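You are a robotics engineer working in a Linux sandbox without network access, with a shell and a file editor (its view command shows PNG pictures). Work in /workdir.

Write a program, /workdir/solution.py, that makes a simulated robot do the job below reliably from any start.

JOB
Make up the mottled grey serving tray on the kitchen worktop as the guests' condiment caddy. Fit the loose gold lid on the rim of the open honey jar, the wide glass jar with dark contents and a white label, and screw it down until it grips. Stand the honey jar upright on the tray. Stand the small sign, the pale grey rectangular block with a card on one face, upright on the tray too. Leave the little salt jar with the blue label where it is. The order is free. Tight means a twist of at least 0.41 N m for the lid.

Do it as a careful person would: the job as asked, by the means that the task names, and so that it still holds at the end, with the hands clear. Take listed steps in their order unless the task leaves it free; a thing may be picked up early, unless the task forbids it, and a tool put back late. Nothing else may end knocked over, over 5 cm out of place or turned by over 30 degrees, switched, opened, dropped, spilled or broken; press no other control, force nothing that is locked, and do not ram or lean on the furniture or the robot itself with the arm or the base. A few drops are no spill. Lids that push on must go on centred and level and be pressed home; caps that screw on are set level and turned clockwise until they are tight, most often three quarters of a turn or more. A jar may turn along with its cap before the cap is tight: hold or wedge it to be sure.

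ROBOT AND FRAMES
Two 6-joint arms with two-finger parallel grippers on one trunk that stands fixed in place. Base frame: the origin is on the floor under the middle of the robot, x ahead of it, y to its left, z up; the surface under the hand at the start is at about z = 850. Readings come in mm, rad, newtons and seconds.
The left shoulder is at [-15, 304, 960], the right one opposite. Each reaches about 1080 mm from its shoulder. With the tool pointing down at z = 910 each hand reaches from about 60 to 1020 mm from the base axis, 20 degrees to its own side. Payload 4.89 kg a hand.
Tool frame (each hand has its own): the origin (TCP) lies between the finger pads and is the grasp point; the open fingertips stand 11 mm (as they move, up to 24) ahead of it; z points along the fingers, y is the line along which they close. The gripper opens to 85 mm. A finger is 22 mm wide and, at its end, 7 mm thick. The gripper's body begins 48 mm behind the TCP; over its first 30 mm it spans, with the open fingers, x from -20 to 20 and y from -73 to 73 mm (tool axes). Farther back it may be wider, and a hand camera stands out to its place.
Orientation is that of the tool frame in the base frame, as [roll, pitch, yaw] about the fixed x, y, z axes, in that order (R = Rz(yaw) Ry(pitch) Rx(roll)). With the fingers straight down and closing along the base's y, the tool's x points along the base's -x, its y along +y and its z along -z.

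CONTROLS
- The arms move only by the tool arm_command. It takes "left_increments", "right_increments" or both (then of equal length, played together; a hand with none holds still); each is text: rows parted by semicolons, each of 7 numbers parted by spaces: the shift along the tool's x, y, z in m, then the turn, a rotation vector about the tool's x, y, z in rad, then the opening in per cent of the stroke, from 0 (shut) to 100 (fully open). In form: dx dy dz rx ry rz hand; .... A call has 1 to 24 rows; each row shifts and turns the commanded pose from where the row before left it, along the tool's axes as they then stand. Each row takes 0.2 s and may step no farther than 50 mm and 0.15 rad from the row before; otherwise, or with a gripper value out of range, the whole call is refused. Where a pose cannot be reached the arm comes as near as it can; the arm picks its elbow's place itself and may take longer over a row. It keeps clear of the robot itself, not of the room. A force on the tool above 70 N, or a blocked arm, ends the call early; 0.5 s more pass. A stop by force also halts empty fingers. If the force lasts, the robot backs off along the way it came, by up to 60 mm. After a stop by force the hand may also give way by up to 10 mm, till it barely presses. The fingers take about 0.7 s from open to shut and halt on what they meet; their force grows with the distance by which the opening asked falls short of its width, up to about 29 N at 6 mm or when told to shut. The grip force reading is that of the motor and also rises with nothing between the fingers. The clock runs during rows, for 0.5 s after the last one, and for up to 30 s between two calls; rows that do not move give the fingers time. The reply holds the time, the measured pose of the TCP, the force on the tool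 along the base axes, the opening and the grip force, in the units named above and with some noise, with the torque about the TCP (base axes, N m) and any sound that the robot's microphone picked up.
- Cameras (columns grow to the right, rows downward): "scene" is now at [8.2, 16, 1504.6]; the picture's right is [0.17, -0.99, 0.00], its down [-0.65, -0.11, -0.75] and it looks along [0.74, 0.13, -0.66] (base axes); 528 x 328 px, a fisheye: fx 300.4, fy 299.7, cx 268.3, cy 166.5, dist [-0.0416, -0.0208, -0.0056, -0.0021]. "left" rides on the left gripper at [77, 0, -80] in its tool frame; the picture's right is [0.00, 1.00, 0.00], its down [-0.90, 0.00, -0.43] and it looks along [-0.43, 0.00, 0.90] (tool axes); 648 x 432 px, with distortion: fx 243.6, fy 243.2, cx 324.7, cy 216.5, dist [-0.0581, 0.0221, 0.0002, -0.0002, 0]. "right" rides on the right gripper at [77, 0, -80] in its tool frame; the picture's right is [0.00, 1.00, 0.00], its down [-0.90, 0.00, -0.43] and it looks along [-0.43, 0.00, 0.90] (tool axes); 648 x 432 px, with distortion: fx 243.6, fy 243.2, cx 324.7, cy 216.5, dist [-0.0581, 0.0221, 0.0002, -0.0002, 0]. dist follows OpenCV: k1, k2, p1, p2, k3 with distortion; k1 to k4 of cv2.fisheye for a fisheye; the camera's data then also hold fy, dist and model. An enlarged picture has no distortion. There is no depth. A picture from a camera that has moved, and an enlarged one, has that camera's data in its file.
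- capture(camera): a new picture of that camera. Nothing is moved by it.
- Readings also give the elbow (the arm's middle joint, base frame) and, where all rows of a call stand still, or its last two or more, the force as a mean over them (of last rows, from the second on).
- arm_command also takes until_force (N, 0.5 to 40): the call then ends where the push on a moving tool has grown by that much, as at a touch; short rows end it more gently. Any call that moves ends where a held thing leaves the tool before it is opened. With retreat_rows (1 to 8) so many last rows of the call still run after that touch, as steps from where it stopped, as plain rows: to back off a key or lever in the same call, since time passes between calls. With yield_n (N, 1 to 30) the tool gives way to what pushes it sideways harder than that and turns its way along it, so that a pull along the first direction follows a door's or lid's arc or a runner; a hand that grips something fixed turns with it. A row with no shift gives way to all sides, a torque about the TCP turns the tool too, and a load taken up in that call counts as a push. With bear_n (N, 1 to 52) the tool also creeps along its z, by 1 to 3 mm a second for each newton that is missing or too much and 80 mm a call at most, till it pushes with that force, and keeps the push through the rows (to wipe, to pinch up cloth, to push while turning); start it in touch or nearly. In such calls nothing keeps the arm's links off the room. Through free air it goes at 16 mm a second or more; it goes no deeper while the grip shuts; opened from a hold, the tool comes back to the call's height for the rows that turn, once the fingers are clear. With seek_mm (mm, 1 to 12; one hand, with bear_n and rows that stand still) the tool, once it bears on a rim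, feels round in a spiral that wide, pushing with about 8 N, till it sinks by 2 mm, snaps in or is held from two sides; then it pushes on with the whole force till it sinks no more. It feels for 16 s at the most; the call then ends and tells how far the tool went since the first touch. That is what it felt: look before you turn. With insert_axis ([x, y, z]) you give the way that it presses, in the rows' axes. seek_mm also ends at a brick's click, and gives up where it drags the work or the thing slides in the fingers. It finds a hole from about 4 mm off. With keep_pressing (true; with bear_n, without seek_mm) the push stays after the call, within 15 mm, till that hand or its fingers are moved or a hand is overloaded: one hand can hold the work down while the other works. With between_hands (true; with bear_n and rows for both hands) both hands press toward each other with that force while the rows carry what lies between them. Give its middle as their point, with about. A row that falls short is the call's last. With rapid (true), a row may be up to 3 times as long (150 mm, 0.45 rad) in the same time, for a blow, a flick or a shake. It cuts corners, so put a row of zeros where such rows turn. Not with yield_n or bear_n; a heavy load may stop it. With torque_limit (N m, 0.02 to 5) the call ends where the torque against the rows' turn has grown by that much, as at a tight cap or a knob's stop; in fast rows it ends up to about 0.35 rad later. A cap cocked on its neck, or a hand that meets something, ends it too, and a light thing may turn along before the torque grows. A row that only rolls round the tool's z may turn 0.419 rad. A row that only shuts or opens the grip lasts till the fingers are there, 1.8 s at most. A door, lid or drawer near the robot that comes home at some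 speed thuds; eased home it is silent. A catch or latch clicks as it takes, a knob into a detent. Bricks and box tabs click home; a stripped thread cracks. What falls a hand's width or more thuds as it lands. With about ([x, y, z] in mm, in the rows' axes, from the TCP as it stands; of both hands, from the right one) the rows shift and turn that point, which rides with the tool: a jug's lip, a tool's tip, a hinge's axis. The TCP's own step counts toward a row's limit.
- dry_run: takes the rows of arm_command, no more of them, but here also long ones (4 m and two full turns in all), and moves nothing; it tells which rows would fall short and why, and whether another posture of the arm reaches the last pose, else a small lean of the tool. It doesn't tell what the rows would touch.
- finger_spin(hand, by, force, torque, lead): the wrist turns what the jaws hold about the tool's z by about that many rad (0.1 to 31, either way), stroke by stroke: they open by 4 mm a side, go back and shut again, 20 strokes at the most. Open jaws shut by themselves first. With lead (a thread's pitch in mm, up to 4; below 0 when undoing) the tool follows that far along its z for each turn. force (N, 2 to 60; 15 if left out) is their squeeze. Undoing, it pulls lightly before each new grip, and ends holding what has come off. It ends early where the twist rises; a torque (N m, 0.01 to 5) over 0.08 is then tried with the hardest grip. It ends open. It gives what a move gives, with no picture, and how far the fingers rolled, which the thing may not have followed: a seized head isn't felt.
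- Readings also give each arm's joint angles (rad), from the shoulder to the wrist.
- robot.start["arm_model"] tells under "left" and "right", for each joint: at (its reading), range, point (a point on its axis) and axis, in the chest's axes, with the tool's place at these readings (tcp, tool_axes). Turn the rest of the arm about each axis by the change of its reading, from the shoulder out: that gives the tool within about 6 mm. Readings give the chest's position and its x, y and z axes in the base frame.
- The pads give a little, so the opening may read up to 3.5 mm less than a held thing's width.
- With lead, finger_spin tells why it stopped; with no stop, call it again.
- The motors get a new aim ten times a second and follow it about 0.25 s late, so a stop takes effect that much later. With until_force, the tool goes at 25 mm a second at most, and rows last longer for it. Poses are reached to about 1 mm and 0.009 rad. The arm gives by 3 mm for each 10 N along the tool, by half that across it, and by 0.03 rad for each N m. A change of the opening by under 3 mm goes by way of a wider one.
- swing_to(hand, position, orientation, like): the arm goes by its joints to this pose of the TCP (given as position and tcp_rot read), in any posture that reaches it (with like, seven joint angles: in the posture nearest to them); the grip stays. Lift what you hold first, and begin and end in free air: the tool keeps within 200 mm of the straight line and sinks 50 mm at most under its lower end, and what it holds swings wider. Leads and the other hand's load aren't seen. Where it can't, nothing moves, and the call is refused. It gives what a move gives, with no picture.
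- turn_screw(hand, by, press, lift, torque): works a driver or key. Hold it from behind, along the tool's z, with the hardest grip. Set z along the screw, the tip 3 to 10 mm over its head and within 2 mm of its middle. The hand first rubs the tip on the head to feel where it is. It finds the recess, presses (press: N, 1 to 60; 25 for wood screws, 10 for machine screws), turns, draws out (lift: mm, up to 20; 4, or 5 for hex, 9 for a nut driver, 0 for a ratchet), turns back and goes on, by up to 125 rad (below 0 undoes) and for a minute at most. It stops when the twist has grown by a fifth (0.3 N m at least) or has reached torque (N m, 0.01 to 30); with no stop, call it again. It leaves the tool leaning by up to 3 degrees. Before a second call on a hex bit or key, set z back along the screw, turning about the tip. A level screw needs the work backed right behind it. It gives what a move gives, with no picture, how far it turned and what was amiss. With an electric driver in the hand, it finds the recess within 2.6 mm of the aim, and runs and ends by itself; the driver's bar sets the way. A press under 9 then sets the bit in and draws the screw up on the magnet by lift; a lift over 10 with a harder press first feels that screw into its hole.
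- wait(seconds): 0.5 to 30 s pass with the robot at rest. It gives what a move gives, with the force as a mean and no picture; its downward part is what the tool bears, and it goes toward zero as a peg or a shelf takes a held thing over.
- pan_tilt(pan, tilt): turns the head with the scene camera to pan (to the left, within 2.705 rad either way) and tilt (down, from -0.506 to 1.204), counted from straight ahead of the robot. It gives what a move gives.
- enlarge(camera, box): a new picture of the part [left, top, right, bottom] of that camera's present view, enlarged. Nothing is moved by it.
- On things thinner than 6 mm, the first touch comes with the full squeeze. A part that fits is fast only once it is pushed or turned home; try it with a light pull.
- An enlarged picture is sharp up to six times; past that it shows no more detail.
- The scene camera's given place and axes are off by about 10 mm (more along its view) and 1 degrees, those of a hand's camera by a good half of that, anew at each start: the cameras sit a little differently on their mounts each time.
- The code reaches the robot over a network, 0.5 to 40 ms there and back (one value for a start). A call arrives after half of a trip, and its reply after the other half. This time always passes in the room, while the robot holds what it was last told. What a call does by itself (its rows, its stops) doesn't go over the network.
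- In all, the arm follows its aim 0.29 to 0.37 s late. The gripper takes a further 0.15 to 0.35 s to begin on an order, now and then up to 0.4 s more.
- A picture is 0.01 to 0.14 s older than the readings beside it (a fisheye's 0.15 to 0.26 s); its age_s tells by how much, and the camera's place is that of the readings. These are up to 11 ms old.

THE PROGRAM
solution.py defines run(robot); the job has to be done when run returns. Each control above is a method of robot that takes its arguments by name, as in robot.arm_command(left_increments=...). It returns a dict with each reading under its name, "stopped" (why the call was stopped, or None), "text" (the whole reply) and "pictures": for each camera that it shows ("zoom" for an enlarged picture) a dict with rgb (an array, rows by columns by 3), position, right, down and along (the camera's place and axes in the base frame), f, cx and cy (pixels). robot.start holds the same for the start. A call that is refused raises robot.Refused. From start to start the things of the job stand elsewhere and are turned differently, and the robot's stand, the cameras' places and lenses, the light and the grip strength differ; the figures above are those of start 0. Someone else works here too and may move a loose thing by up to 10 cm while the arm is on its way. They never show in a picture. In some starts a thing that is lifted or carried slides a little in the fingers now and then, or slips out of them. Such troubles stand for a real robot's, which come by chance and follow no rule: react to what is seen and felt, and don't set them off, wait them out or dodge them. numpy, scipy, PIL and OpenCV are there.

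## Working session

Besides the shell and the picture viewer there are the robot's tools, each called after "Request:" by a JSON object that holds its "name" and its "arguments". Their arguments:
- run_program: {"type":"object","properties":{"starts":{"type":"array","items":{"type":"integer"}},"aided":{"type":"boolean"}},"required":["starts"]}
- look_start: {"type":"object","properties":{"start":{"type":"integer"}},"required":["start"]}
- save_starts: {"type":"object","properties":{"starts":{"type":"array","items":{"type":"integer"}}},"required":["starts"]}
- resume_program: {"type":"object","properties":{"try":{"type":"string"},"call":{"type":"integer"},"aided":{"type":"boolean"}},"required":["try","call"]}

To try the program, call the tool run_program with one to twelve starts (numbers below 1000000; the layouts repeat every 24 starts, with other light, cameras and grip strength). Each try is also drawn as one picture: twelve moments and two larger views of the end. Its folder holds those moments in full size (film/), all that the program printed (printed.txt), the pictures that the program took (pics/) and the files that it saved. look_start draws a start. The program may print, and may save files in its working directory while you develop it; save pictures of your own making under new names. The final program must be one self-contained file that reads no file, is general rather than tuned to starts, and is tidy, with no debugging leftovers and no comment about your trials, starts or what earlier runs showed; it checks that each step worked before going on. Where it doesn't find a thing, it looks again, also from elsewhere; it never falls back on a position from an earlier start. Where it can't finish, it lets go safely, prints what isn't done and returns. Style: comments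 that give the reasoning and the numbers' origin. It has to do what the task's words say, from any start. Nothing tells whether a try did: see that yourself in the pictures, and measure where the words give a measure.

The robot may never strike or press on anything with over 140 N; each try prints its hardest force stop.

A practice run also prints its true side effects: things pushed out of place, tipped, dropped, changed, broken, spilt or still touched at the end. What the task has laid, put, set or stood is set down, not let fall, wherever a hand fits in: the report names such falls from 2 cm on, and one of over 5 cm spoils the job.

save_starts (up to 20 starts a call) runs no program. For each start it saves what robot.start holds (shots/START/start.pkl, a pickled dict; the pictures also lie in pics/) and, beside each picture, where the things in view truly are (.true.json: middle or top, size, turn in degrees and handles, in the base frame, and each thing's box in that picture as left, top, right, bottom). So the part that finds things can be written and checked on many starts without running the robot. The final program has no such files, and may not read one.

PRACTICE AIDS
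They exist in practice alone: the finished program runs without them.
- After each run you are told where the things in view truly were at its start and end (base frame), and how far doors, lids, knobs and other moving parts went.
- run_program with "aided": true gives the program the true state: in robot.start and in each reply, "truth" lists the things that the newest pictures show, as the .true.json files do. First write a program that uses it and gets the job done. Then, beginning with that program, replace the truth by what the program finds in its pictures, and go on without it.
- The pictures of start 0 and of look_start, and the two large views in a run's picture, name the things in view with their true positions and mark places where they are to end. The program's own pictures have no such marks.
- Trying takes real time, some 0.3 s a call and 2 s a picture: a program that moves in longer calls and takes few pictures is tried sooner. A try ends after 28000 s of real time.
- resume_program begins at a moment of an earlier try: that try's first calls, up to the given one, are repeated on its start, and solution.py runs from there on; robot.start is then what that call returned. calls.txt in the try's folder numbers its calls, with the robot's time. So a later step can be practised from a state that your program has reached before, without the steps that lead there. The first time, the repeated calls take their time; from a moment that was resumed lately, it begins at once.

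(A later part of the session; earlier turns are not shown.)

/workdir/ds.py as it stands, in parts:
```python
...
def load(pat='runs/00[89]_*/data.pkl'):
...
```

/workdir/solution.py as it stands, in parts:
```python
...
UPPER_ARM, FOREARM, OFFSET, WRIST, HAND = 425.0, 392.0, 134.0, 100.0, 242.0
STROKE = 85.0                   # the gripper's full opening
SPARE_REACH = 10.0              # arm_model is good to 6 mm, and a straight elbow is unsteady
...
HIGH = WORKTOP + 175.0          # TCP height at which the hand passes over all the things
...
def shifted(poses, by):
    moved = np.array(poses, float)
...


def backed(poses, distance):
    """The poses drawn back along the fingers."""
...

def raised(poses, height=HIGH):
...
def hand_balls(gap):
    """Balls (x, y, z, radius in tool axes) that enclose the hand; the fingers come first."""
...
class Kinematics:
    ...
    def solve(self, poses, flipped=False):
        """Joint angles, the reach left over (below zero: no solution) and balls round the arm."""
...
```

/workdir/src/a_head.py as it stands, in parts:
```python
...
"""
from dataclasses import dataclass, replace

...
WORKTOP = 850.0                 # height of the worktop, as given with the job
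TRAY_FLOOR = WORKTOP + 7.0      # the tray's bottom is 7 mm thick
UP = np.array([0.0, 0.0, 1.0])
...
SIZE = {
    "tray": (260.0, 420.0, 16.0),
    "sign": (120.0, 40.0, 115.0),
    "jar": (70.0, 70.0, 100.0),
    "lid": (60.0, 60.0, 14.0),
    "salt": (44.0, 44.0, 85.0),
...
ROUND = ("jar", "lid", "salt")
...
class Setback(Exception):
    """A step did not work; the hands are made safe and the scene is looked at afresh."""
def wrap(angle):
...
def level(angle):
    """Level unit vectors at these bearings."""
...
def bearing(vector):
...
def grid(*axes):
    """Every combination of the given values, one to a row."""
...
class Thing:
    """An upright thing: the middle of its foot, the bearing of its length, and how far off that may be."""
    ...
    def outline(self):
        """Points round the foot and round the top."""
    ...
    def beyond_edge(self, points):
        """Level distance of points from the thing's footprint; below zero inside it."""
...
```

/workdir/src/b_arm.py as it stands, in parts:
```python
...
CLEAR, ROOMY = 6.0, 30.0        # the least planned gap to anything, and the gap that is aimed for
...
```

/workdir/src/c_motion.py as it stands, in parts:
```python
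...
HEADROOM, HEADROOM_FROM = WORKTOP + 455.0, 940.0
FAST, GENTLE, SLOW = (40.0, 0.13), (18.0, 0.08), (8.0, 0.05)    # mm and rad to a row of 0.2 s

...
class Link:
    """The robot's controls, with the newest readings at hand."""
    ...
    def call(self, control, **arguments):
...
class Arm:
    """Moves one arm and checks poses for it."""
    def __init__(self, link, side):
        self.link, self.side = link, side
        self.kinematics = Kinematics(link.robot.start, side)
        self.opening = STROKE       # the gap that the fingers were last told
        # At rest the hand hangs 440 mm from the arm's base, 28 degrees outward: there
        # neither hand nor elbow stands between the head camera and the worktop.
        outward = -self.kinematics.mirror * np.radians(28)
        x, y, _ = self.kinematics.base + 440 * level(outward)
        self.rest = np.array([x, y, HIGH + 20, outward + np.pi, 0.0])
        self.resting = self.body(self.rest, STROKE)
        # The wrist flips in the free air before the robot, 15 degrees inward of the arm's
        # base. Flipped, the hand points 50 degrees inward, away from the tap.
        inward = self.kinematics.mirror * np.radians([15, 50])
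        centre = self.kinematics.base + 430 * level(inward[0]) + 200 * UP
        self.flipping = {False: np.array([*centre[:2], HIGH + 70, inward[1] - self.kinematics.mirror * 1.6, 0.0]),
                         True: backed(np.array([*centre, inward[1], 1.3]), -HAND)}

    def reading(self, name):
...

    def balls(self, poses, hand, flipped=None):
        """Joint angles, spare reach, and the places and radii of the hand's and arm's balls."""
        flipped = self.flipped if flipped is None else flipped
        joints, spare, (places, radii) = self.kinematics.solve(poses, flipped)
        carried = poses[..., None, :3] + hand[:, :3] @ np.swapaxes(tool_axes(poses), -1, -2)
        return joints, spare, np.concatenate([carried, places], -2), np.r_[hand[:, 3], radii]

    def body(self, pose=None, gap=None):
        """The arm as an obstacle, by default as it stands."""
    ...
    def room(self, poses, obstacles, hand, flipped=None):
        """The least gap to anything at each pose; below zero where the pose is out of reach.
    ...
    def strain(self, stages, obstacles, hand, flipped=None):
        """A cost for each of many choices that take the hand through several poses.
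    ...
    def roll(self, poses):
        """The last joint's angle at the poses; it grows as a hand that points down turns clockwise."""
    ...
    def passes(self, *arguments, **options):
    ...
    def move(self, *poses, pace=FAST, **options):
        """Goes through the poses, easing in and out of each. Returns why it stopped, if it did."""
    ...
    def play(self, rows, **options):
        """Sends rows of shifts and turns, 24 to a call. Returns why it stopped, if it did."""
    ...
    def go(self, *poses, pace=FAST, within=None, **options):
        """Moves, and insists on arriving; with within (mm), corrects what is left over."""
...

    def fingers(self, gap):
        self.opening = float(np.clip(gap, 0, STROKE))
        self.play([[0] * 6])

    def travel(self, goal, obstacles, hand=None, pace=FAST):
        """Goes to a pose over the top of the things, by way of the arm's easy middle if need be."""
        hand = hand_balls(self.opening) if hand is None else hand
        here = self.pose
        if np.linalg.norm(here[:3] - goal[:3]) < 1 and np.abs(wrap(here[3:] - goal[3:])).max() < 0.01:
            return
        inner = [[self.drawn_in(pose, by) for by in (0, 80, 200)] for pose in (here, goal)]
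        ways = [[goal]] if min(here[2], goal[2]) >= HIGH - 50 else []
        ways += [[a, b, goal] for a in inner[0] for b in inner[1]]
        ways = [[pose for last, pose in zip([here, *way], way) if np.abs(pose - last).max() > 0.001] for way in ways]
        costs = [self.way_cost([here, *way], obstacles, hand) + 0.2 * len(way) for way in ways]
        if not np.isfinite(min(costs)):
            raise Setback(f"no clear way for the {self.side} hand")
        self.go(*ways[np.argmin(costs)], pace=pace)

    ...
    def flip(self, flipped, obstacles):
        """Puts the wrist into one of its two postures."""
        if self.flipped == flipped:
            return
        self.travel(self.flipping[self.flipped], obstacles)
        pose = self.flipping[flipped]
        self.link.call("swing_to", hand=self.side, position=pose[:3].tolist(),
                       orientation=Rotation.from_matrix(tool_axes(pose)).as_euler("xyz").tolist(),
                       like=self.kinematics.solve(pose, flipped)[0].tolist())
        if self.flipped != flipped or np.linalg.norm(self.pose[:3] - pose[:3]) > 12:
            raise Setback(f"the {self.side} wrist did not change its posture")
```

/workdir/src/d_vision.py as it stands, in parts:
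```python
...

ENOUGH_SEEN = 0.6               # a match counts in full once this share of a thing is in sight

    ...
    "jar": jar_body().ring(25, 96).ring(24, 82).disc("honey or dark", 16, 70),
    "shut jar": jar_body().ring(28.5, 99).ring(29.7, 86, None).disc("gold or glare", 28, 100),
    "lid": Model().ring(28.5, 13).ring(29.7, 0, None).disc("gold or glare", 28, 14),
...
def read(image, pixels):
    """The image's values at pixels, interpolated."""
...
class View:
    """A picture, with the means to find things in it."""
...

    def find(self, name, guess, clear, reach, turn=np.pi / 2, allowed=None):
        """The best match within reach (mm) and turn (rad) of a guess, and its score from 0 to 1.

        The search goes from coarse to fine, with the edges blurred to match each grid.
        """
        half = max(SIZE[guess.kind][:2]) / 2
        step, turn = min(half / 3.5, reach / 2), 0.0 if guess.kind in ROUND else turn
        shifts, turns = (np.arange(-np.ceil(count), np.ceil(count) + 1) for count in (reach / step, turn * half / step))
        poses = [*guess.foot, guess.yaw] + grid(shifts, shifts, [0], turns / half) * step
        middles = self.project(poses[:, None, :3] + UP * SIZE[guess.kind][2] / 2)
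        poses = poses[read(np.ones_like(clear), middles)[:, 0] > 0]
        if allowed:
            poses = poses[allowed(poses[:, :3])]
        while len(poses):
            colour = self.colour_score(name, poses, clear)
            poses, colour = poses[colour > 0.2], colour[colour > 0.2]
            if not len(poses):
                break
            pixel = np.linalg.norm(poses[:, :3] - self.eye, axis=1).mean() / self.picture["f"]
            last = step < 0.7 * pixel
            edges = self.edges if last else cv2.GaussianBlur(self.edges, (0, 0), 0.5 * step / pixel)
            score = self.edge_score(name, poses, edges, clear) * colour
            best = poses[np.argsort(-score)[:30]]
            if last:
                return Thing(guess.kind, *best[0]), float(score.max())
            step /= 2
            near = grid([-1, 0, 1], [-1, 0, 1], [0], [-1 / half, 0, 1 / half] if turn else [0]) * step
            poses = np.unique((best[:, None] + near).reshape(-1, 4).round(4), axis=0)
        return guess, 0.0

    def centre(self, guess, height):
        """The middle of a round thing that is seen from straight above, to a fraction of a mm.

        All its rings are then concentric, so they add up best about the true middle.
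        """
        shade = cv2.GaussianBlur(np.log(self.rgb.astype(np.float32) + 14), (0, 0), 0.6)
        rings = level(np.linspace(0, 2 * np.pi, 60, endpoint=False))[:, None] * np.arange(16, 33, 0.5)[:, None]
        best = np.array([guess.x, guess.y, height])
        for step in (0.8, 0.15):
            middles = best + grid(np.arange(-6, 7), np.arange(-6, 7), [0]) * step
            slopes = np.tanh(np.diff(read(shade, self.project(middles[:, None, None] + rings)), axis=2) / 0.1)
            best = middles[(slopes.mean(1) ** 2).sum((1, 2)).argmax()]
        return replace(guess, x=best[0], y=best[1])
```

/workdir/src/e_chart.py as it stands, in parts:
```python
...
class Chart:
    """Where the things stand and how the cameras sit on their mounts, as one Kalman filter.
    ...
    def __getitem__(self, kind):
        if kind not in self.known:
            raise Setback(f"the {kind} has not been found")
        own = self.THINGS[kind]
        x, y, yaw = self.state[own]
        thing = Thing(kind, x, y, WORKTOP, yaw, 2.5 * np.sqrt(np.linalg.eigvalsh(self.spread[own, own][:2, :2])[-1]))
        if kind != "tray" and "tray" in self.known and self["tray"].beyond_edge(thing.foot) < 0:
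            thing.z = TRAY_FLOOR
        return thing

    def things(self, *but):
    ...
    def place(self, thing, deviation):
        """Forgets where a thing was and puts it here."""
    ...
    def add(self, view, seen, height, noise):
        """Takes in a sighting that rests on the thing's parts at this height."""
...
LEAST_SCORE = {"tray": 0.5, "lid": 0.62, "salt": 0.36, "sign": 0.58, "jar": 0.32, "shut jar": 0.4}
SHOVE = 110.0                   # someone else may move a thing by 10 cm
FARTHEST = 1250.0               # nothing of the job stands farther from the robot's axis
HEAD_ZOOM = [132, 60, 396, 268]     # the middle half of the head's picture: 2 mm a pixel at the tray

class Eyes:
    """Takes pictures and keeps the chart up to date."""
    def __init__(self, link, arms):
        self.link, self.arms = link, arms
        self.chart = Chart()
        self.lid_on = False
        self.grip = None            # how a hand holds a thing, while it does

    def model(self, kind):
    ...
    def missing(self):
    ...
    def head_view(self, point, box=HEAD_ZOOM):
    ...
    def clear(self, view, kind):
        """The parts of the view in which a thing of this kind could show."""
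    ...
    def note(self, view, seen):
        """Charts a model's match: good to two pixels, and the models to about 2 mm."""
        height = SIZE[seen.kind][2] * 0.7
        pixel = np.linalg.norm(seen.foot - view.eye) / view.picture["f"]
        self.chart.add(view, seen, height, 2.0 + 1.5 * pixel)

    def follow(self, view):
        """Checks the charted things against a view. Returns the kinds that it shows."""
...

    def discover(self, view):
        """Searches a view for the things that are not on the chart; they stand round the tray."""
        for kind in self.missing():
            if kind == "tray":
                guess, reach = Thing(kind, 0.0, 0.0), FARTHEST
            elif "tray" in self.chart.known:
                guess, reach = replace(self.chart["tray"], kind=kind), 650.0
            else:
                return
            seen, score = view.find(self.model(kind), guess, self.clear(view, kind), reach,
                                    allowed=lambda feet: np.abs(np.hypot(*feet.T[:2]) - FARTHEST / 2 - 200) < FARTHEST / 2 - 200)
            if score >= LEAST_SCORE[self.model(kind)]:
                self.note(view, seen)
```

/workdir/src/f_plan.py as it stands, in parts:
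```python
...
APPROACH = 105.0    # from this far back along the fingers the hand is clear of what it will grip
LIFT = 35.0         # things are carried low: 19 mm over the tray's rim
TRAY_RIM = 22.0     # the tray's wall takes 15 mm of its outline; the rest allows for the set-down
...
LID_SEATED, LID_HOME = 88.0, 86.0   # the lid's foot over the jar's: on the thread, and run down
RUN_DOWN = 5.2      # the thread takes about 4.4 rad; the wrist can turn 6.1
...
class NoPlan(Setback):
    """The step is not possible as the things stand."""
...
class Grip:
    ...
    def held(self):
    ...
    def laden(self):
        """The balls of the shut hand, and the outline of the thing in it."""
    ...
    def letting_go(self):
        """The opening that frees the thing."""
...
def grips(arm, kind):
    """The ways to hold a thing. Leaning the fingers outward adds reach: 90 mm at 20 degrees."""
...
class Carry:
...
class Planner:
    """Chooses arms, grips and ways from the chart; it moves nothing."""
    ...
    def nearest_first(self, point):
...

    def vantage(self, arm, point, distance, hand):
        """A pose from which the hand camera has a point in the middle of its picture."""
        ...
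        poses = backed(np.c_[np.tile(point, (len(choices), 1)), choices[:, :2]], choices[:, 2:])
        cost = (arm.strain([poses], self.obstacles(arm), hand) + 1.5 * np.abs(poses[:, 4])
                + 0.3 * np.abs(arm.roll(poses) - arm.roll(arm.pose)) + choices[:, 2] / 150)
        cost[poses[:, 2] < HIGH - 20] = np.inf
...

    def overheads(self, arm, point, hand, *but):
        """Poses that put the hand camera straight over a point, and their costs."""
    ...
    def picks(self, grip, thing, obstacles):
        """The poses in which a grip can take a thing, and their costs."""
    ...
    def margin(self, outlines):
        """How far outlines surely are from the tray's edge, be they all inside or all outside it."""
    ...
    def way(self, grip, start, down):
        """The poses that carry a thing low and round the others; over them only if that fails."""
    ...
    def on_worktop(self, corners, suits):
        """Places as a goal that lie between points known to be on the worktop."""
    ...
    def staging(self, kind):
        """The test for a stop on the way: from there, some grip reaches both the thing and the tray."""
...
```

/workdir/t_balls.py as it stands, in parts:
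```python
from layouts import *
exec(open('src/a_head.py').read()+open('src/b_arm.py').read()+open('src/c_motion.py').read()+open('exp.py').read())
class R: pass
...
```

```bash
cd /workdir && python3 - <<'EOF'
s=open('src/c_motion.py').read()
s=s.replace('''        # The wrist flips in the free air before the robot, 15 degrees inward of the arm's
        # base. Flipped, the hand points 50 degrees inward, away from the tap.
        inward = self.kinematics.mirror * np.radians([15, 50])
        centre = self.kinematics.base + 430 * level(inward[0]) + 200 * UP
        self.flipping = {False: np.array([*centre[:2], HIGH + 70, inward[1] - self.kinematics.mirror * 1.6, 0.0]),
                         True: backed(np.array([*centre, inward[1], 1.3]), -HAND)}
''','''        # The wrist flips in the free air straight ahead of the arm's base. Flipped, the hand
        # points 50 degrees inward, away from the tap.
        centre = self.kinematics.base + [400, 0, 200]
        self.flipping = {False: np.array([*centre[:2], HIGH + 70, self.rest[3], 0.0]),
                         True: backed(np.array([*centre, self.kinematics.mirror * np.radians(50), 1.3]), -HAND)}
''')
s=s.replace("FAST, GENTLE, SLOW = (40.0, 0.13), (18.0, 0.08), (8.0, 0.05)    # mm and rad to a row of 0.2 s",
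"FAST, GENTLE, CREEP = (40.0, 0.13), (18.0, 0.08), (2.0, 0.02)   # mm and rad to a row of 0.2 s\nSTILL = [[0.0] * 6]")
s=s.replace("self.play([[0] * 6])","self.play(STILL)")
s=s.replace("ways = [[goal]] if min(here[2], goal[2]) >= HIGH - 50 else []","ways = [[goal]] if min(here[2], goal[2]) >= HIGH - 55 or np.linalg.norm(here[:2] - goal[:2]) < 30 else []")
s=s.replace('''        pose = self.flipping[flipped]
''','''        pose = self.flipping[flipped]
        if self.room(pose[None], obstacles, hand_balls(STROKE), flipped)[0] < 2 * ROOMY:
            raise Setback(f"no room for the {self.side} wrist to flip")
''')
s=s.replace('''    def fingers(self, gap):''','''    def twist(self):
        """The twist on the tool about the upright. One reading is good to 0.02 N m, so four are taken."""
        return np.mean([self.link.call("wait", seconds=0.5)[f"{self.side}_moment"][2] for _ in range(4)])

    def fingers(self, gap):''')
open('src/c_motion.py','w').write(s)
s=open('src/d_vision.py').read()
s=s.replace('''        for step in (0.8, 0.15):
            middles = best + grid(np.arange(-6, 7), np.arange(-6, 7), [0]) * step''','''        for step, count in ((0.8, 9), (0.12, 6)):
            middles = best + grid(np.arange(-count, count + 1), np.arange(-count, count + 1), [0]) * step''')
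open('src/d_vision.py','w').write(s)
s=open('src/e_chart.py').read()
s=s.replace('''    def discover(self, view):
        """Searches a view for the things that are not on the chart; they stand round the tray."""
        for kind in self.missing():
            if kind == "tray":
                guess, reach = Thing(kind, 0.0, 0.0), FARTHEST
            elif "tray" in self.chart.known:
                guess, reach = replace(self.chart["tray"], kind=kind), 650.0
            else:
                return
            seen, score = view.find(self.model(kind), guess, self.clear(view, kind), reach,
                                    allowed=lambda feet: np.abs(np.hypot(*feet.T[:2]) - FARTHEST / 2 - 200) < FARTHEST / 2 - 200)
            if score >= LEAST_SCORE[self.model(kind)]:
                self.note(view, seen)
''','''    def discover(self, view, kinds):
        """Searches a view for things that are not on the chart; the small ones stand round the tray."""
        for kind in kinds:
            if kind == "tray":
                guess, reach = Thing(kind, 0.0, 0.0), FARTHEST
            else:
                guess, reach = replace(self.chart["tray"], kind=kind), 600.0
            seen, score = view.find(self.model(kind), guess, self.clear(view, kind), reach)
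            if score >= LEAST_SCORE[self.model(kind)]:
                self.note(view, seen)
''')
s=s.replace("FARTHEST = 1250.0               # nothing of the job stands farther from the robot's axis\n","")
open('src/e_chart.py','w').write(s)
s=open('src/d_vision.py').read()
s=s.replace("def find(self, name, guess, clear, reach, turn=np.pi / 2, allowed=None):","def find(self, name, guess, clear, reach, turn=np.pi / 2):")
s=s.replace('''        poses = poses[read(np.ones_like(clear), middles)[:, 0] > 0]
        if allowed:
            poses = poses[allowed(poses[:, :3])]
''','''        distance = np.hypot(poses[:, 0], poses[:, 1])
        poses = poses[(read(np.ones_like(clear), middles)[:, 0] > 0) & (distance > NEAREST) & (distance < FARTHEST)]
''')
s=s.replace("ENOUGH_SEEN = 0.6 ","NEAREST, FARTHEST = 400.0, 1250.0   # from the robot's axis: the worktop's edge, and beyond all reach\nENOUGH_SEEN = 0.6 ",1)
open('src/d_vision.py','w').write(s)
EOF
cat > src/g_job.py <<'EOF'
# ---------------------------------------------------------------------------- the job

TOUCH = 5.0             # a push that ends a careful move; the force readings are good to 1 N
PRESS = 9.0             # keeps the lid on its thread
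TWIST_AIM, TWIST_LEAST = 0.56, 0.47     # tight is 0.41; the thread's drag takes 0.05
SEAL_STIFFNESS = 4.5    # N m a rad once the lid bears on the rim, the arms' give included
TRIES = 6               # setbacks after which a step is given up


class Job:
    def __init__(self, robot):
        self.link = Link(robot)
        self.arms = [Arm(self.link, side) for side in ("left", "right")]
        self.eyes = Eyes(self.link, self.arms)
        self.chart = self.eyes.chart
        self.planner = Planner(self.chart, self.arms)
        self.calibrated = set()     # the arms whose camera's error has been measured
        self.stood = {}             # where each thing stood first: there is worktop between these
        self.taken_at = None        # the pose in which the held thing was picked up
        self.tight = False

    # ------------------------------------------------------------------------ getting about

    def obstacles(self, arm, *but):
        return self.chart.things(*but) + [self.planner.other(arm).body()]

    def hand(self, arm):
        grip = self.eyes.grip
        return grip.laden() if grip and grip.arm is arm else hand_balls(STROKE)

    def rest(self, arm):
        if np.linalg.norm(arm.pose[:3] - arm.rest[:3]) > 10:
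            arm.flip(False, self.obstacles(arm))
            arm.travel(arm.rest, self.obstacles(arm))

    def travel(self, arm, pose):
        """Takes one hand to a pose, with the other one out of its way."""
        self.rest(self.planner.other(arm))
        arm.travel(pose, self.obstacles(arm), self.hand(arm), GENTLE if self.eyes.grip else FAST)

    def leave(self, arm, opening=STROKE):
        """Opens a hand and draws it back along its fingers."""
        arm.fingers(opening)
        here = arm.pose
        for away in (backed(here, APPROACH), raised(here)):
            if here[2] < HIGH - 50 and arm.kinematics.solve(away, arm.flipped)[1] > -SPARE_REACH / 2:
                arm.move(away, pace=GENTLE)
                break
        if opening < STROKE:
            arm.fingers(STROKE)

    # ------------------------------------------------------------------------ looking

    def look(self, arm, kind):
        """Looks with a hand's camera, which has to show this kind of thing."""
        view = self.eyes.view(arm.side)
        if kind not in self.eyes.follow(view):
            self.chart.known.discard(kind)
            raise Setback(f"the {kind} is not where it was expected")
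        return view

    def search_views(self):
        """Views of the worktop before the tray: the head's first, then the hands' from ever new places."""
        tray = self.chart["tray"].foot
        for aside in (0.0, 0.4, -0.4):
            point = (np.hypot(*tray[:2]) - 180) * level(bearing(tray) + aside)
            yield self.eyes.head_view(point + (WORKTOP + 40) * UP)
        for arm in self.planner.nearest_first(tray):
            yield self.eyes.view(arm.side)
        for aside, away in ((0, 250), (0, 50), (0.9, 300), (-0.9, 300)):
            point = tray - away * level(bearing(tray) + aside)
            arm = self.planner.nearest_first(point)[0]
            pose = self.planner.vantage(arm, point, 300.0)
            if pose is not None:
                self.travel(arm, pose)
                yield self.eyes.view(arm.side)

    def survey(self):
        """Finds what is not on the chart."""
        for arm in self.arms:
            self.rest(arm)
        for pan in (0.0, 0.9, -0.9, 1.8, -1.8):
            if "tray" not in self.chart.known:
                self.eyes.discover(self.eyes.head_view(900 * level(pan) + WORKTOP * UP, box=None), ["tray"])
        for view in self.search_views():
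            self.eyes.follow(view)
            self.eyes.discover(view, self.eyes.missing())
            if not self.eyes.missing():
                break

    def close_in(self):
        """The head may misplace a thing by 60 mm, so each is also seen by a hand."""
        if "jar" in self.chart.known:
            self.calibrate(self.planner.nearest_first(self.chart["jar"].foot)[0])
        for kind in [thing.kind for thing in self.chart.things()]:
            thing = self.chart[kind]
            if thing.error > 12 or kind not in self.eyes.seen_close:
                arm = self.planner.nearest_first(thing.foot)[0]
                pose = self.planner.vantage(arm, thing.outline.mean(0), 300.0 if kind == "tray" else 200.0)
                if pose is not None:
                    self.travel(arm, pose)
                    self.look(arm, kind)
            self.stood.setdefault(kind, self.chart[kind].foot)

    def rings(self, kind):
        """The middle of the rings that a round thing shows from above."""
        height = {"lid": 13.0, "jar": 86.0, "shut jar": 99.0}[self.eyes.model(kind)]
        return self.chart[kind].foot + height * UP

    def pinpoint(self, arm, kind, roll):
        """Measures a round thing from straight above, with the wrist near the given roll."""
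        for _ in range(4):
            poses, costs = self.planner.overheads(arm, self.rings(kind), self.hand(arm))
            if not np.isfinite(costs).any():
                raise NoPlan(f"the {self.eyes.model(kind)} cannot be seen from above")
            self.travel(arm, poses[np.argmin(costs + np.abs(arm.roll(poses) - roll))])
            view = self.look(arm, kind)
            thing, middle = self.chart[kind], self.rings(kind)
            # From 7 mm aside, rings 10 mm higher or lower would look 0.4 mm off.
            if np.linalg.norm((view.eye - middle)[:2]) < 7:
                self.chart.add(view, view.centre(thing, middle[2]), middle[2] - thing.z, 0.25)
                return self.chart[kind]
        raise Setback(f"the {kind} does not hold still")

    def calibrate(self, arm):
        """Measures a hand camera's error, by pinpointing one thing from opposite sides."""
        for kind in ("jar", "lid"):
            if arm in self.calibrated or kind not in self.chart.known:
                continue
            poses, costs = self.planner.overheads(arm, self.rings(kind), self.hand(arm))
            rolls = arm.roll(poses)
            apart = np.abs(rolls[:, None] - rolls)
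            total = costs[:, None] + costs + np.abs(apart - np.pi) + 0.2 * np.abs(rolls - arm.roll(arm.pose))[:, None]
            if total.min() < 2.5:
                for k in np.unravel_index(total.argmin(), total.shape):
                    self.pinpoint(arm, kind, rolls[k])
                self.calibrated.add(arm)

    # ------------------------------------------------------------------------ handling

    def close_on(self, arm, pose, width):
        """Comes in along the fingers and shuts them on something that wide."""
        arm.go(backed(pose, APPROACH), pace=GENTLE, within=1.5)
        if arm.move(pose, pace=GENTLE, until_force=TOUCH):
            raise Setback(f"the {arm.side} hand met something on its way in")
        if np.linalg.norm(arm.pose[:3] - pose[:3]) > 0.8:
            arm.go(pose, pace=CREEP)
        arm.fingers(0)
        if not arm.holds(width):
            raise Setback(f"the {arm.side} fingers shut to {arm.gap:.0f} mm, not {width:.0f}")

    def take(self, grip, pose):
        thing = self.chart[grip.kind]
        self.close_on(grip.arm, pose, grip.width)
        # The fingers centre the thing between them; along the pads it stays where it stood.
        self.taken_at = grip.arm.pose
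        offset = self.taken_at[:3] - thing.foot
        self.eyes.grip = replace(grip, height=offset[2], ahead=offset @ level(self.taken_at[3]))
        self.chart.known.discard(grip.kind)

    def check_grip(self):
        grip = self.eyes.grip
        if not grip.arm.holds(grip.width):
            raise Setback(f"the {grip.kind} has slipped out of the fingers")

    def let_go(self):
        grip, self.eyes.grip = self.eyes.grip, None
        self.chart.place(grip.held(), 4.0)
        self.leave(grip.arm, grip.letting_go())

    def set_down(self, pose):
        """Lowers the held thing until it stands, and leaves it."""
        grip = self.eyes.grip
        if not grip.arm.move(shifted(pose, -12 * UP), pace=CREEP, until_force=TOUCH):
            raise Setback(f"nothing took the weight of the {grip.kind}")
        self.check_grip()
        self.let_go()

    def reach_for(self, kind, plan):
        """Brings a hand before a thing, and plans anew for what it sees there. plan(grip) gives a Carry."""
        carry = plan(None)
        for _ in range(4):
            arm, before = carry.grip.arm, carry.pick
            if kind == "jar":       # it leaves only 7 mm to each open finger
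                self.calibrate(arm)
            self.travel(arm, backed(before, APPROACH))
            self.look(arm, kind)
            try:
                carry = plan(carry.grip)
            except NoPlan:
                carry = plan(None)
            if carry.grip.arm is arm and np.linalg.norm(carry.pick[:3] - before[:3]) < 12 \
                    and np.abs(wrap(carry.pick[3:] - before[3:])).max() < 0.15:
                return carry
        raise Setback(f"the {kind} does not hold still")

    def carry(self, kind, goal):
        """Stands a thing at a goal. goal() is asked anew after each look, as things may be moved."""
        carry = self.reach_for(kind, lambda grip: self.planner.carry(kind, goal(), grip))
        grip, arm = carry.grip, carry.grip.arm
        self.take(grip, carry.pick)
        for _ in range(3):
            arm.go(*carry.way, pace=GENTLE)
            self.check_grip()
            self.eyes.follow(self.eyes.view(arm.side))
            self.eyes.follow(self.eyes.head_view(carry.down[:3]))
            standing = grip.thing(carry.down)
            if (self.planner.margin(standing.outline) > TRAY_RIM - 6 and self.chart.ground(standing) == round(standing.z)
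                    and arm.passes([arm.pose, carry.down], self.obstacles(arm), grip.laden())):
                self.set_down(carry.down)
                self.look(arm, kind)
                return
            carry = self.planner.carry(kind, goal(), grip, arm.pose)
        raise Setback(f"the place for the {kind} does not stay free")

    def shift(self, kind, suits):
        """Stands a thing somewhere else on the worktop, where a step can be done."""
        self.carry(kind, lambda: self.planner.on_worktop(list(self.stood.values()), suits))

    # ------------------------------------------------------------------------ the steps

    def on_tray(self, kind):
        """Whether a thing stands on the tray's floor, clear of its wall."""
        return ({kind, "tray"} <= self.chart.known
                and self.chart["tray"].beyond_edge(self.chart[kind].outline).max() < -12)

    def stand_on_tray(self, kind):
        other = "jar" if kind == "sign" else "sign"
        later = None if self.on_tray(other) else other
        try:
            self.planner.carry(kind, self.planner.on_tray(kind, later))
        except NoPlan:
            # No one grip reaches both the thing and the tray, so it is gripped anew on the way.
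            self.shift(kind, self.planner.staging(kind))
        else:
            self.carry(kind, lambda: self.planner.on_tray(kind, later))

    def fit_lid(self):
        """Sets the lid on the jar and runs it down its thread with one hand."""
        def capper(jar):
            arm = self.planner.nearest_first(jar.foot)[0]
            return arm if self.planner.seat(arm, jar) is not None else None

        arm = capper(self.chart["jar"])
        if arm is None:
            return self.shift("jar", lambda jar: capper(jar) and self.planner.hold(jar, 0.8))
        self.calibrate(arm)
        self.pick_lid(arm)
        for _ in range(3):
            seat = self.planner.seat(arm, self.chart["jar"])
            jar = self.pinpoint(arm, "jar", -RUN_DOWN / 2)
            seat = self.planner.seat(arm, jar)
            if seat is None:
                raise Setback("the jar is out of reach now")
            self.check_grip()
            if self.seat_lid(arm, self.eyes.grip.poses(jar.foot + LID_SEATED * UP, seat[3:4])[0]):
                break
        else:
            raise Setback("the lid does not seat on the jar")
        # The free jar centres itself under the lid, and turns along once the lid is home.
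        arm.play([[0, 0, 0, 0, 0, RUN_DOWN / 20]] * 20, bear_n=PRESS, torque_limit=0.3)
        self.check_grip()
        lid, self.eyes.grip, self.eyes.lid_on = self.eyes.grip.held(), None, True
        self.chart.place(replace(lid, kind="jar"), 2.0)
        self.leave(arm)

    def pick_lid(self, arm):
        grip, = grips(arm, "lid")
        for _ in range(3):
            lid = self.pinpoint(arm, "lid", arm.roll(arm.pose))
            poses, costs = self.planner.picks(grip, lid, self.planner.obstacles(arm, "lid"))
            if not np.isfinite(costs).any():
                raise NoPlan("no room for the fingers beside the lid")
            pick = poses[np.argmin(costs + 0.2 * np.abs(arm.roll(poses) - arm.roll(arm.pose)))]
            self.travel(arm, backed(pick, APPROACH))
            self.look(arm, "lid")
            if np.linalg.norm(self.chart["lid"].foot - lid.foot) < 1.5:
                self.take(grip, pick)
                return arm.go(shifted(pick, LIFT * UP), pace=GENTLE)
        raise Setback("the lid does not hold still")

    def seat_lid(self, arm, seat):
        """Lowers the lid onto the jar. A lid that rests on the rim stands 8 mm higher than a seated one."""
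        above = shifted(seat, 25 * UP)
        self.travel(arm, above)
        arm.go(above, pace=GENTLE, within=0.5)
        if arm.move(shifted(seat, -8 * UP), pace=CREEP, until_force=3.0):
            arm.play(STILL * 4, bear_n=PRESS)
            if arm.pose[2] > seat[2] + 2.5:
                arm.play(STILL * 4, bear_n=PRESS, seek_mm=4)
            self.check_grip()
            if abs(arm.pose[2] - seat[2]) < 2.5:
                return True
        arm.move(shifted(arm.pose, 50 * UP), pace=GENTLE)
        return False

    def tighten(self):
        """Holds the jar with one hand and turns the lid tight with the other."""
        hold = self.planner.hold(self.chart["jar"])
        if hold is None:
            return self.shift("jar", lambda jar: self.planner.hold(jar, 0.8))
        turner, holder = hold.turner, hold.holder
        self.calibrate(turner)
        for _ in range(3):
            jar = self.pinpoint(turner, "jar", turner.roll(hold.stroke[0]))
            hold = self.planner.hold(jar)
            if hold is None or hold.turner is not turner:
                raise Setback("the jar cannot be held where it stands now")
            self.travel(turner, backed(hold.stroke[0], APPROACH))
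            self.look(turner, "jar")
            if np.linalg.norm(self.chart["jar"].foot - jar.foot) < 2:
                break
        else:
            raise Setback("the jar does not hold still")
        idle = turner.twist()
        # The lid is gripped first, so that the jar stays put while the holder comes.
        self.close_on(turner, hold.stroke[0], SIZE["lid"][0])
        holder.flip(True, self.obstacles(holder))
        holder.travel(backed(hold.pose, APPROACH), self.obstacles(holder))
        self.eyes.follow(self.eyes.view(holder.side))
        if not holder.passes([holder.pose, hold.pose], self.obstacles(holder, "jar"), self.hand(holder)):
            raise Setback("something stands in the holding hand's way")
        self.close_on(holder, hold.pose, SIZE["jar"][0])
        twist = self.wring(hold, idle)
        self.tight = twist >= TWIST_LEAST
        self.leave(holder)
        self.leave(turner)
        self.rest(holder)
        if not self.tight:
            raise Setback(f"the lid took only {twist:.2f} N m")

    def wring(self, hold, idle):
        """Turns the lid in short strokes. Returns the greatest twist that it bore."""
        turner, most, stalls = hold.turner, 0.0, 0
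        for _ in range(40):
            twist = turner.twist() - idle
            stalls, most = (stalls + 1) * (0.3 < twist < most + 0.01), max(most, twist)
            if twist >= TWIST_AIM or stalls > 3:    # stalls: the lid slides in the fingers
                break
            left = wrap(turner.pose[3] - hold.stroke[1, 3])
            if left < 0.05:
                turner.fingers(SIZE["lid"][0] + 12)
                turner.go(hold.stroke[0], pace=GENTLE, within=1.0)
                turner.fingers(0)
            elif twist < 0.2:
                # A stop comes 0.3 s late, which adds 0.2 N m at this speed.
                turner.play([[0, 0, 0, 0, 0, 0.03]] * min(int(left / 0.03), 24), torque_limit=0.2)
            else:
                turner.play([[0, 0, 0, 0, 0, (TWIST_AIM + 0.04 - twist) / SEAL_STIFFNESS / 2]] * 2)
            if not (turner.holds(SIZE["lid"][0]) and hold.holder.holds(SIZE["jar"][0])):
                raise Setback("a hand lost its grip while tightening")
        return most

    # ------------------------------------------------------------------------ the whole

    def undone(self):
        """What is left to do, in the order wanted: with the sign away, the holding hand has more room."""
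        steps = {"the sign is not on the tray": (not self.on_tray("sign"), lambda: self.stand_on_tray("sign")),
                 "the lid is not on the jar": (not self.eyes.lid_on, self.fit_lid),
                 "the lid is not tight": (not self.tight, self.tighten),
                 "the jar is not on the tray": (not self.on_tray("jar"), lambda: self.stand_on_tray("jar"))}
        return {words: step for words, (is_open, step) in steps.items() if is_open}

    def make_safe(self):
        """Puts back what a hand still holds, and takes both hands away."""
        grip = self.eyes.grip
        if grip and grip.arm.holds(grip.width):
            self.travel(grip.arm, shifted(self.taken_at, LIFT * UP))
            self.set_down(self.taken_at)
        elif grip:
            self.let_go()
        for arm in sorted(self.arms, key=lambda arm: not arm.flipped):
            self.leave(arm)
        for arm in sorted(self.arms, key=lambda arm: not arm.flipped):
            self.rest(arm)

    def last_look(self):
        for arm in self.arms:
            self.rest(arm)
        self.eyes.follow(self.eyes.head_view(self.chart["tray"].foot))


def run(robot):
    job = Job(robot)
    setbacks = Counter()
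    for _ in range(30):
        steps = job.undone()
        choices = [words for words in steps if setbacks[words] < TRIES]
        if not choices:
            break
        words = choices[0]
        try:
            if job.eyes.missing():
                job.survey()
            job.close_in()
            steps[words]()
            if not job.undone():
                job.last_look()
        except Setback as setback:
            print(f"Setback: {setback}.")
            setbacks[words] += 1
            job.make_safe()
    job.make_safe()
    print("Not done: " + "; ".join(job.undone()) + "." if job.undone() else "Done.")
EOF
python3 - <<'EOF'
s=open('/workdir/src/a_head.py').read()
s=s.replace("from dataclasses import","from collections import Counter\nfrom dataclasses import")
open('/workdir/src/a_head.py','w').write(s)
s=open('/workdir/src/c_motion.py').read()
s=s.replace('''    def balls(self, poses, hand''','''    def holds(self, width):
        """Whether the shut fingers are on something that wide; the pads give by up to 3.5 mm."""
        return -5.0 < self.gap - width < 3.5

    def balls(self, poses, hand''')
open('/workdir/src/c_motion.py','w').write(s)
s=open('/workdir/src/e_chart.py').read()
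s=s.replace('''        if kind != "tray" and "tray" in self.known and self["tray"].beyond_edge(thing.foot) < 0:
            thing.z = TRAY_FLOOR
        return thing
''','''        return replace(thing, z=self.ground(thing))

    def ground(self, thing):
        """The height of what a thing stands on."""
        on_tray = thing.kind != "tray" and "tray" in self.known and self["tray"].beyond_edge(thing.foot) < 0
        return TRAY_FLOOR if on_tray else WORKTOP
''')
s=s.replace('''        self.lid_on = False
''','''        self.seen_close = set()     # the kinds that a hand's camera has seen since they were found
        self.lid_on = False
''')
s=s.replace('''        self.chart.add(view, seen, height, 2.0 + 1.5 * pixel)
''','''        if view.camera != "scene":
            self.seen_close.add(seen.kind)
        elif seen.kind not in self.chart.known:
            self.seen_close.discard(seen.kind)
        self.chart.add(view, seen, height, 2.0 + 1.5 * pixel)
''')
open('/workdir/src/e_chart.py','w').write(s)
s=open('/workdir/src/f_plan.py').read()
s=s.replace("def vantage(self, arm, point, distance, hand):","def vantage(self, arm, point, distance):").replace("cost = (arm.strain([poses], self.obstacles(arm), hand) + 1.5","cost = (arm.strain([poses], self.obstacles(arm), hand_balls(STROKE)) + 1.5")
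open('/workdir/src/f_plan.py','w').write(s)
s=open('/workdir/src/g_job.py').read()
s=s.replace('''            seat = self.planner.seat(arm, self.chart["jar"])
            jar = self.pinpoint''','''            jar = self.pinpoint''')
open('/workdir/src/g_job.py','w').write(s)
EOF
cat > dbg.py <<'EOF'


# ======================= practice shim (never part of the final file)
import time as _time, pickle as _pickle, traceback as _tb
_NAME={'breakfast honey jar':'jar','serving tray':'tray','wifi sign':'sign','lid':'lid','salt jar':'salt'}
_T={}; _CLOCK=[0.0]; _LINK=[None]; _NV=[0]
np.set_printoptions(precision=1,suppress=True,linewidth=200)
def _p(*a): print(f'[{_CLOCK[0]:6.1f}]',*a,flush=True)
def _truth(reply):
    for t in reply.get('truth') or []:
        k=_NAME.get(t['name'])
        if k and (k!='lid' or t['size'][0]>50):
            old=_T.get(k); _T[k]=t
            g=getattr(_LINK[0],'job',None)
            if old and np.linalg.norm(np.subtract(old['centre'],t['centre']))>8 and not (g and g.eyes.grip and g.eyes.grip.kind==k):
                _p('   TRUTH moved',k,old['centre'],'->',t['centre'],'yaw',old['yaw'],t['yaw'])
_call=Link.call
def _c(self,control,**a):
    _LINK[0]=self
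    r=_call(self,control,**a); _CLOCK[0]=r.get('time_s',_CLOCK[0]); _truth(r)
    opts={k:v for k,v in a.items() if 'increments' not in k}
    odd=[f'{k}: {r[k]}' for k in r if 'sound' in k or 'reach' in k or 'heard' in k or 'seek' in k or 'felt' in k]
    if control=='swing_to' or (control=='arm_command' and (opts or r['stopped'] or odd)):
        s=a.get('hand') or ('left' if 'left_increments' in a else 'right')
        _p(f'   {control[:3]} {s[0]}',opts if control!='swing_to' else '','at',np.array(r[s+'_position']),'F',np.array(r[s+'_force']),'M',r[s+'_moment'],'gap',r[s+'_finger_gap'],(r['stopped'] or '')[-60:],*odd)
        if 'seek_mm' in a: _p(r['text'].split('time_s')[0][:400])
    return r
Link.call=_c
def _err(th):
    t=_T.get(th.kind)
    if not t: return '?'
    e=f"{th.x-t['centre'][0]:.1f},{th.y-t['centre'][1]:.1f}"
    return e+(f",{np.degrees(wrap(2*(th.yaw-np.radians(t['yaw'])))/2):.0f}d" if th.kind not in ROUND else '')
_SC=[]
_find=View.find
def _f(self,name,guess,clear,reach,turn=np.pi/2):
    r=_find(self,name,guess,clear,reach,turn); _SC.append((guess.kind,'w' if turn>1 else '',r[1])); return r
View.find=_f
def _report(tag,self,view):
    out=[]
    for k in Chart.THINGS:
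        sc='/'.join(f'{w}{s:.2f}' for kk,w,s in _SC if kk==k)
        if sc: out.append(f'{k} {sc}'+(f' ({_err(self.chart[k])} ±{self.chart[k].error:.0f})' if k in self.chart.known else ''))
    _SC.clear(); _p(f' {tag}#{view.n} {view.camera[0]}:',' | '.join(out))
_view=Eyes.view
def _v(self,camera,box=None):
    v=_view(self,camera,box); _NV[0]+=1; v.n=_NV[0]
    _pickle.dump(dict(camera=camera,pic=v.picture,eye=v.eye,axes=v.axes,open=v.open>0,things=[vars(t) for t in self.chart.things()],held=vars(self.grip.held()) if self.grip else None,truth=dict(_T),lid_on=self.lid_on,t=_CLOCK[0],read={k:x for k,x in self.link.readings.items() if k not in('pictures','truth','text')}),open(f'v{v.n:03d}.pkl','wb'))
    return v
Eyes.view=_v
for _n in ('follow','discover'):
    def _mk(n,f):
        def w(self,view,*a):
            r=f(self,view,*a); _report(n[:3],self,view); return r
        return w
    setattr(Eyes,_n,_mk(_n,getattr(Eyes,_n)))
for _n in ('survey','stand_on_tray','fit_lid','pick_lid','seat_lid','tighten','shift','take','set_down','make_safe','pinpoint','wring','last_look'):
    def _mk(n,f):
        def w(self,*a):
            self.link.job=self
            if n=='take': _p(n,a[0].kind,a[0].arm.side,f'tilt {np.degrees(a[0].tilt):.0f} ahead {a[0].ahead:.0f} heading {np.degrees(a[1][3]):.0f}',a[1][:3])
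            elif n not in('pinpoint','wring'): _p(n,*[x for x in a if isinstance(x,str)],a[-1][:3] if n in('seat_lid','set_down') else '')
            r=f(self,*a)
            if n=='pinpoint': _p('  pinpoint',a[1],_err(r),f'±{r.error:.1f}','cam',self.chart.state[Chart.CAMERAS[a[0].side]]*[1,1,1,57,57,57])
            if n=='take': _p('  took: gap',a[0].arm.gap,'grip force',a[0].arm.reading('grip_force'),f'ahead {self.eyes.grip.ahead:.1f} height {self.eyes.grip.height:.1f}')
            if n in('wring','seat_lid','fit_lid','set_down','tighten'): _p(' ',n,'->',r,{k:(_T[k]['centre'],_T[k]['yaw'],_T[k].get('tilt')) for k in ('lid','jar','sign') if k in _T})
            return r
        return w
    setattr(Job,_n,_mk(_n,getattr(Job,_n)))
_tw=Arm.twist
def _t(self):
    r=_tw(self); _p(f'   twist {r:.3f} heading {np.degrees(self.pose[3]):.1f} F',self.reading('force'),'rel',(_T['lid']['yaw']-_T['jar']['yaw'])%360 if 'lid' in _T and 'jar' in _T else ''); return r
Arm.twist=_t
_run=run
def run(robot):
    _truth(robot.start); t0=_time.process_time()
    try: _run(robot)
    except Exception: _tb.print_exc(); raise
    finally: _p(f'END cpu {_time.process_time()-t0:.0f}s views {_NV[0]}')
EOF
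cat > build.sh <<'EOF'
#!/bin/bash
cd /workdir; cat src/[a-g]_*.py > solution.py; [ "$1" = dbg ] && cat dbg.py >> solution.py; python3 -c "import ast;ast.parse(open('solution.py').read())" && wc -l solution.py
EOF
chmod +x build.sh; ./build.sh dbg; python3 -c "
import json;print(json.load(open('shots/0/pics/000_scene.true.json'))['things'][:2])"
```

```text
1647 solution.py
[{'name': 'breakfast honey jar', 'centre': [716.0, -174.0, 898.0], 'size': [70.0, 70.0, 96.0], 'yaw': -50.0, 'tilt': 0, 'foot_top_z': [850.0, 946.0], 'box': [347, 156, 372, 192]}, {'name': 'serving tray', 'centre': [1052.0, -221.0, 858.0], 'size': [260.0, 420.0, 16.0], 'yaw': -42.0, 'tilt': 0, 'foot_top_z': [850.0, 866.0], 'box': [311, 98, 415, 162]}]
```

Request:
{"name": "run_program", "arguments": {"starts": [4,21], "aided": true}}

```text
start 4: the program crashed; ended at 527 s after 349 calls; force stops 0; side effects: none; picture: runs/011_start4/film.png
truly, at the start (base frame, mm): breakfast honey jar middle [803.0, -129.0, 898.0], turned -20.0 degrees; serving tray middle [1042.0, -329.0, 858.0], turned 143.0 degrees; wifi sign middle [949.0, -39.0, 907.0], turned -130.0 degrees; lid middle [686.0, -290.0, 857.0], turned -45.0 degrees; salt jar middle [717.0, -391.0, 892.0], turned -45.0 degrees
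truly, at the end (base frame, mm): breakfast honey jar middle [792.0, -126.0, 898.0], turned -84.0 degrees; serving tray middle [1042.0, -329.0, 858.0], turned 143.0 degrees; wifi sign middle [948.0, -39.0, 907.0], turned -131.0 degrees; lid middle [792.0, -126.0, 943.0], turned -173.0 degrees; salt jar middle [717.0, -391.0, 892.0], turned -45.0 degrees; gas lighter middle [1020.0, 303.0, 860.0], turned -145.0 degrees; top kitchen drawer middle [862.0, 382.0, 685.0], slid to 0.0 (shut 0.0, open 390.0)
truly, parts that move: back left burner knob turns from 0 (shut) to 160 (open) degrees: 0 at the start, 0 to 0 on the way, 0 at the end; back right burner knob turns from 0 (shut) to 160 (open) degrees: 0 at the start, 0 to 0 on the way, 0 at the end; front left burner knob turns from 0 (shut) to 160 (open) degrees: 0 at the start, 0 to 0 on the way, 0 at the end; front right burner knob turns from 0 (shut) to 160 (open) degrees: 0 at the start, 0 to 0 on the way, 0 at the end; oven timer turns from 0 (shut) to 200 (open) degrees: 0 at the start, 0 to 0 on the way, 0 at the end; oven dial turns from 0 (shut) to 190 (open) degrees: 0 at the start, 0 to 0 on the way, 0 at the end; glass hob lid turns from 0 (shut) to 90 (open) degrees: 90 at the start, 90 to 90 on the way, 90 at the end; kitchen tap spout turns from 0 (shut) to 60 (open) degrees: 0 at the start, 0 to 0 on the way, 0 at the end
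ast):
  File "solution.py", line 1645, in run
    try: _run(robot)
         ~~~~^^^^^^^
  File "solution.py", line 1566, in run
    job.make_safe()
    ~~~~~~~~~~~~~^^
  File "solution.py", line 1631, in w
    r=f(self,*a)
  File "solution.py", line 1539, in make_safe
    self.rest(arm)
    ~~~~~~~~~^^^^^
  File "solution.py", line 1198, in rest
    arm.flip(False, self.obstacles(arm))
    ~~~~~~~~^^^^^^^^^^^^^^^^^^^^^^^^^^^^
  File "solution.py", line 452, in flip
    self.travel(self.flipping[self.flipped], obstacles)
    ~~~~~~~~~~~^^^^^^^^^^^^^^^^^^^^^^^^^^^^^^^^^^^^^^^^
  File "solution.py", line 441, in travel
    raise Setback(f"no clear way for the {self.side} hand")
<run_path>.Setback: no clear way for the left hand
[ 527.4] END cpu 32s views 20
Traceback (most recent call last):
  File "solution.py", line 1560, in run
    steps[words]()
    ~~~~~~~~~~~~^^
  File "solution.py", line 1631, in w
    r=f(self,*a)
  File "solution.py", line 1492, in tighten
    self.rest(holder)
    ~~~~~~~~~^^^^^^^^
  File "solution.py", line 1198, in rest
    arm.flip(False, self.obstacles(arm))
    ~~~~~~~~^^^^^^^^^^^^^^^^^^^^^^^^^^^^
  File "solution.py", line 452, in flip
    self.travel(self.flipping[self.flipped], obstacles)
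    ~~~~~~~~~~~^^^^^^^^^^^^^^^^^^^^^^^^^^^^^^^^^^^^^^^^
  File "solution.py", line 441, in travel
    raise Setback(f"no clear way for the {self.side} hand")
<run_path>.Setback: no clear way for the left hand

During handling of the above exception, another exception occurred:

Traceback (most recent call last):
  File "solution.py", line 1645, in run
    try: _run(robot)
         ~~~~^^^^^^^
  File "solution.py", line 1566, in run
    job.make_safe()
    ~~~~~~~~~~~~~^^
  File "solution.py", line 1631, in w
    r=f(self,*a)
  File "solution.py", line 1539, in make_safe
    self.rest(arm)
    ~~~~~~~~~^^^^^
  File "solution.py", line 1198, in rest
    arm.flip(False, self.obstacles(arm))
    ~~~~~~~~^^^^^^^^^^^^^^^^^^^^^^^^^^^^
  File "solution.py", line 452, in flip
    self.travel(self.flipping[self.flipped], obstacles)
    ~~~~~~~~~~~^^^^^^^^^^^^^^^^^^^^^^^^^^^^^^^^^^^^^^^^
  File "solution.py", line 441, in travel
    raise Setback(f"no clear way for the {self.side} hand")
<run_path>.Setback: no clear way for the left hand

start 21: the program ran to its end; ended at 1905 s after 1548 calls; force stops 0; side effects: none; picture: runs/011_start21/film.png
truly, at the start (base frame, mm): breakfast honey jar middle [604.0, 360.0, 898.0], turned -127.0 degrees; serving tray middle [874.0, 493.0, 858.0], turned 7.0 degrees; wifi sign middle [598.0, 476.0, 907.0], turned -14.0 degrees; lid middle [590.0, 230.0, 857.0], turned 0.0 degrees
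truly, at the end (base frame, mm): breakfast honey jar middle [844.0, 381.0, 902.0], turned 82.0 degrees; serving tray middle [874.0, 493.0, 858.0], turned 7.0 degrees; wifi sign middle [598.0, 476.0, 907.0], turned -13.0 degrees
truly, parts that move: lighter trigger slides from 0 (shut) to 3 (open) mm: -0 at the start, -0 to -0 on the way, -0 at the end; pan cupboard door turns from 0 (shut) to 88 (open) degrees: 0 at the start, 0 to 0 on the way, 0 at the end; kitchen tap spout turns from 0 (shut) to 60 (open) degrees: 0 at the start, 0 to 0 on the way, 0 at the end; kitchen tap lever turns from 0 (shut) to 40 (open) degrees: -0 at the start, -0 to -0 on the way, -0 at the end
the amount asked; the commanded pose is now the measured one
[1826.9]    twist 0.027 heading 76.8 F [ 0.4 -0.2 -0.4] rel 54.0
[1827.9]    arm l {'torque_limit': 0.2} at [635.9 368.9 954.6] F [-0.1 -0.8  0.8] M [-0.03, -0.01, 0.05] gap 58.9 the amount asked; the commanded pose is now the measured one
[1831.9]    twist 0.005 heading 76.3 F [-0.6 -0.7  0.6] rel 54.0
[1832.8]    arm l {'torque_limit': 0.2} at [636.  368.8 954.6] F [ 0.4 -0.8  1.4] M [0.0, 0.0, 0.03] gap 58.9 the amount asked; the commanded pose is now the measured one
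[1836.9]    twist 0.048 heading 75.9 F [-0.1 -1.2  0.1] rel 54.0
[1837.8]    arm l {'torque_limit': 0.2} at [636.2 368.9 954.6] F [ 0.5 -0.5  0.9] M [0.04, 0.05, -0.03] gap 58.9 the amount asked; the commanded pose is now the measured one
[1837.8]   wring -> 0.10749999999999998 {'lid': ([636.0, 368.0, 943.0], 131.0, 0), 'jar': ([636.0, 368.0, 898.0], 77.0, 0), 'sign': ([598.0, 476.0, 907.0], -13.0, 0)}
[1852.8]    swi r  at [ 460.1 -420.1 1095.2] F [ 0.2  0.8 -0.1] M [0.01, 0.04, 0.03] gap 85.2 
Setback: the lid took only 0.11 N m.
[1854.9] make_safe 
[1861.1] stand_on_tray jar 
[1871.4]  fol#37 l: tray 0.99 (-0.2,0.4,-0d ±6) | salt 0.68 (0.9,1.0 ±4) | sign 0.82 (-0.0,0.0,0d ±3) | jar 0.65 (-4.3,1.0 ±1)
[1871.4] take jar left tilt -15 ahead 0 heading -135 [631.7 369.  914.6]
[1879.1]    arm l {'until_force': 5.0} at [630.6 367.6 915.5] F [ 0.2 -0.1  0. ] M [-0.02, -0.01, -0.05] gap 85.1 
[1882.3]   took: gap 69.7 grip force 43.3 ahead -0.3 height 63.1
[1883.8]    TRUTH moved lid [634.0, 370.0, 943.0] -> [633.0, 371.0, 979.0] yaw 131.0 131.0
[1887.1]    TRUTH moved lid [633.0, 371.0, 979.0] -> [842.0, 381.0, 975.0] yaw 131.0 136.0
[1888.1]  fol#38 l: tray 0.60/w0.60 (-0.4,0.7,-0d ±6)
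[1890.8]  fol#39 s: tray 0.30 (-0.5,0.7,-0d ±6) | salt 0.52/w0.52 (0.9,1.1 ±4) | sign 0.22 (-0.1,-0.0,0d ±3)
[1890.8] set_down [842.  378.9 921.6]
[1895.6]    TRUTH moved lid [842.0, 381.0, 976.0] -> [844.0, 381.0, 947.0] yaw 136.0 136.0
[1895.6]    arm l {'until_force': 5.0} at [843.  379.4 918.7] F [ 0.9 -1.1 -2.1] M [0.02, -0.03, 0.0] gap 69.3 ose now lies on the row's line, as far along as the tool got
[1898.9]   set_down -> None {'lid': ([844.0, 381.0, 947.0], 136.0, 0), 'jar': ([844.0, 381.0, 902.0], 82.0, 0), 'sign': ([598.0, 476.0, 907.0], -13.0, 0)}
[1899.9]  fol#40 l: tray 0.93 (-0.6,0.9,-0d ±5) | jar 0.60 (-1.9,-1.8 ±8)
[1899.9] make_safe 
Not done: the sign is not on the tray; the lid is not tight.
[1905.2] END cpu 106s views 40
```

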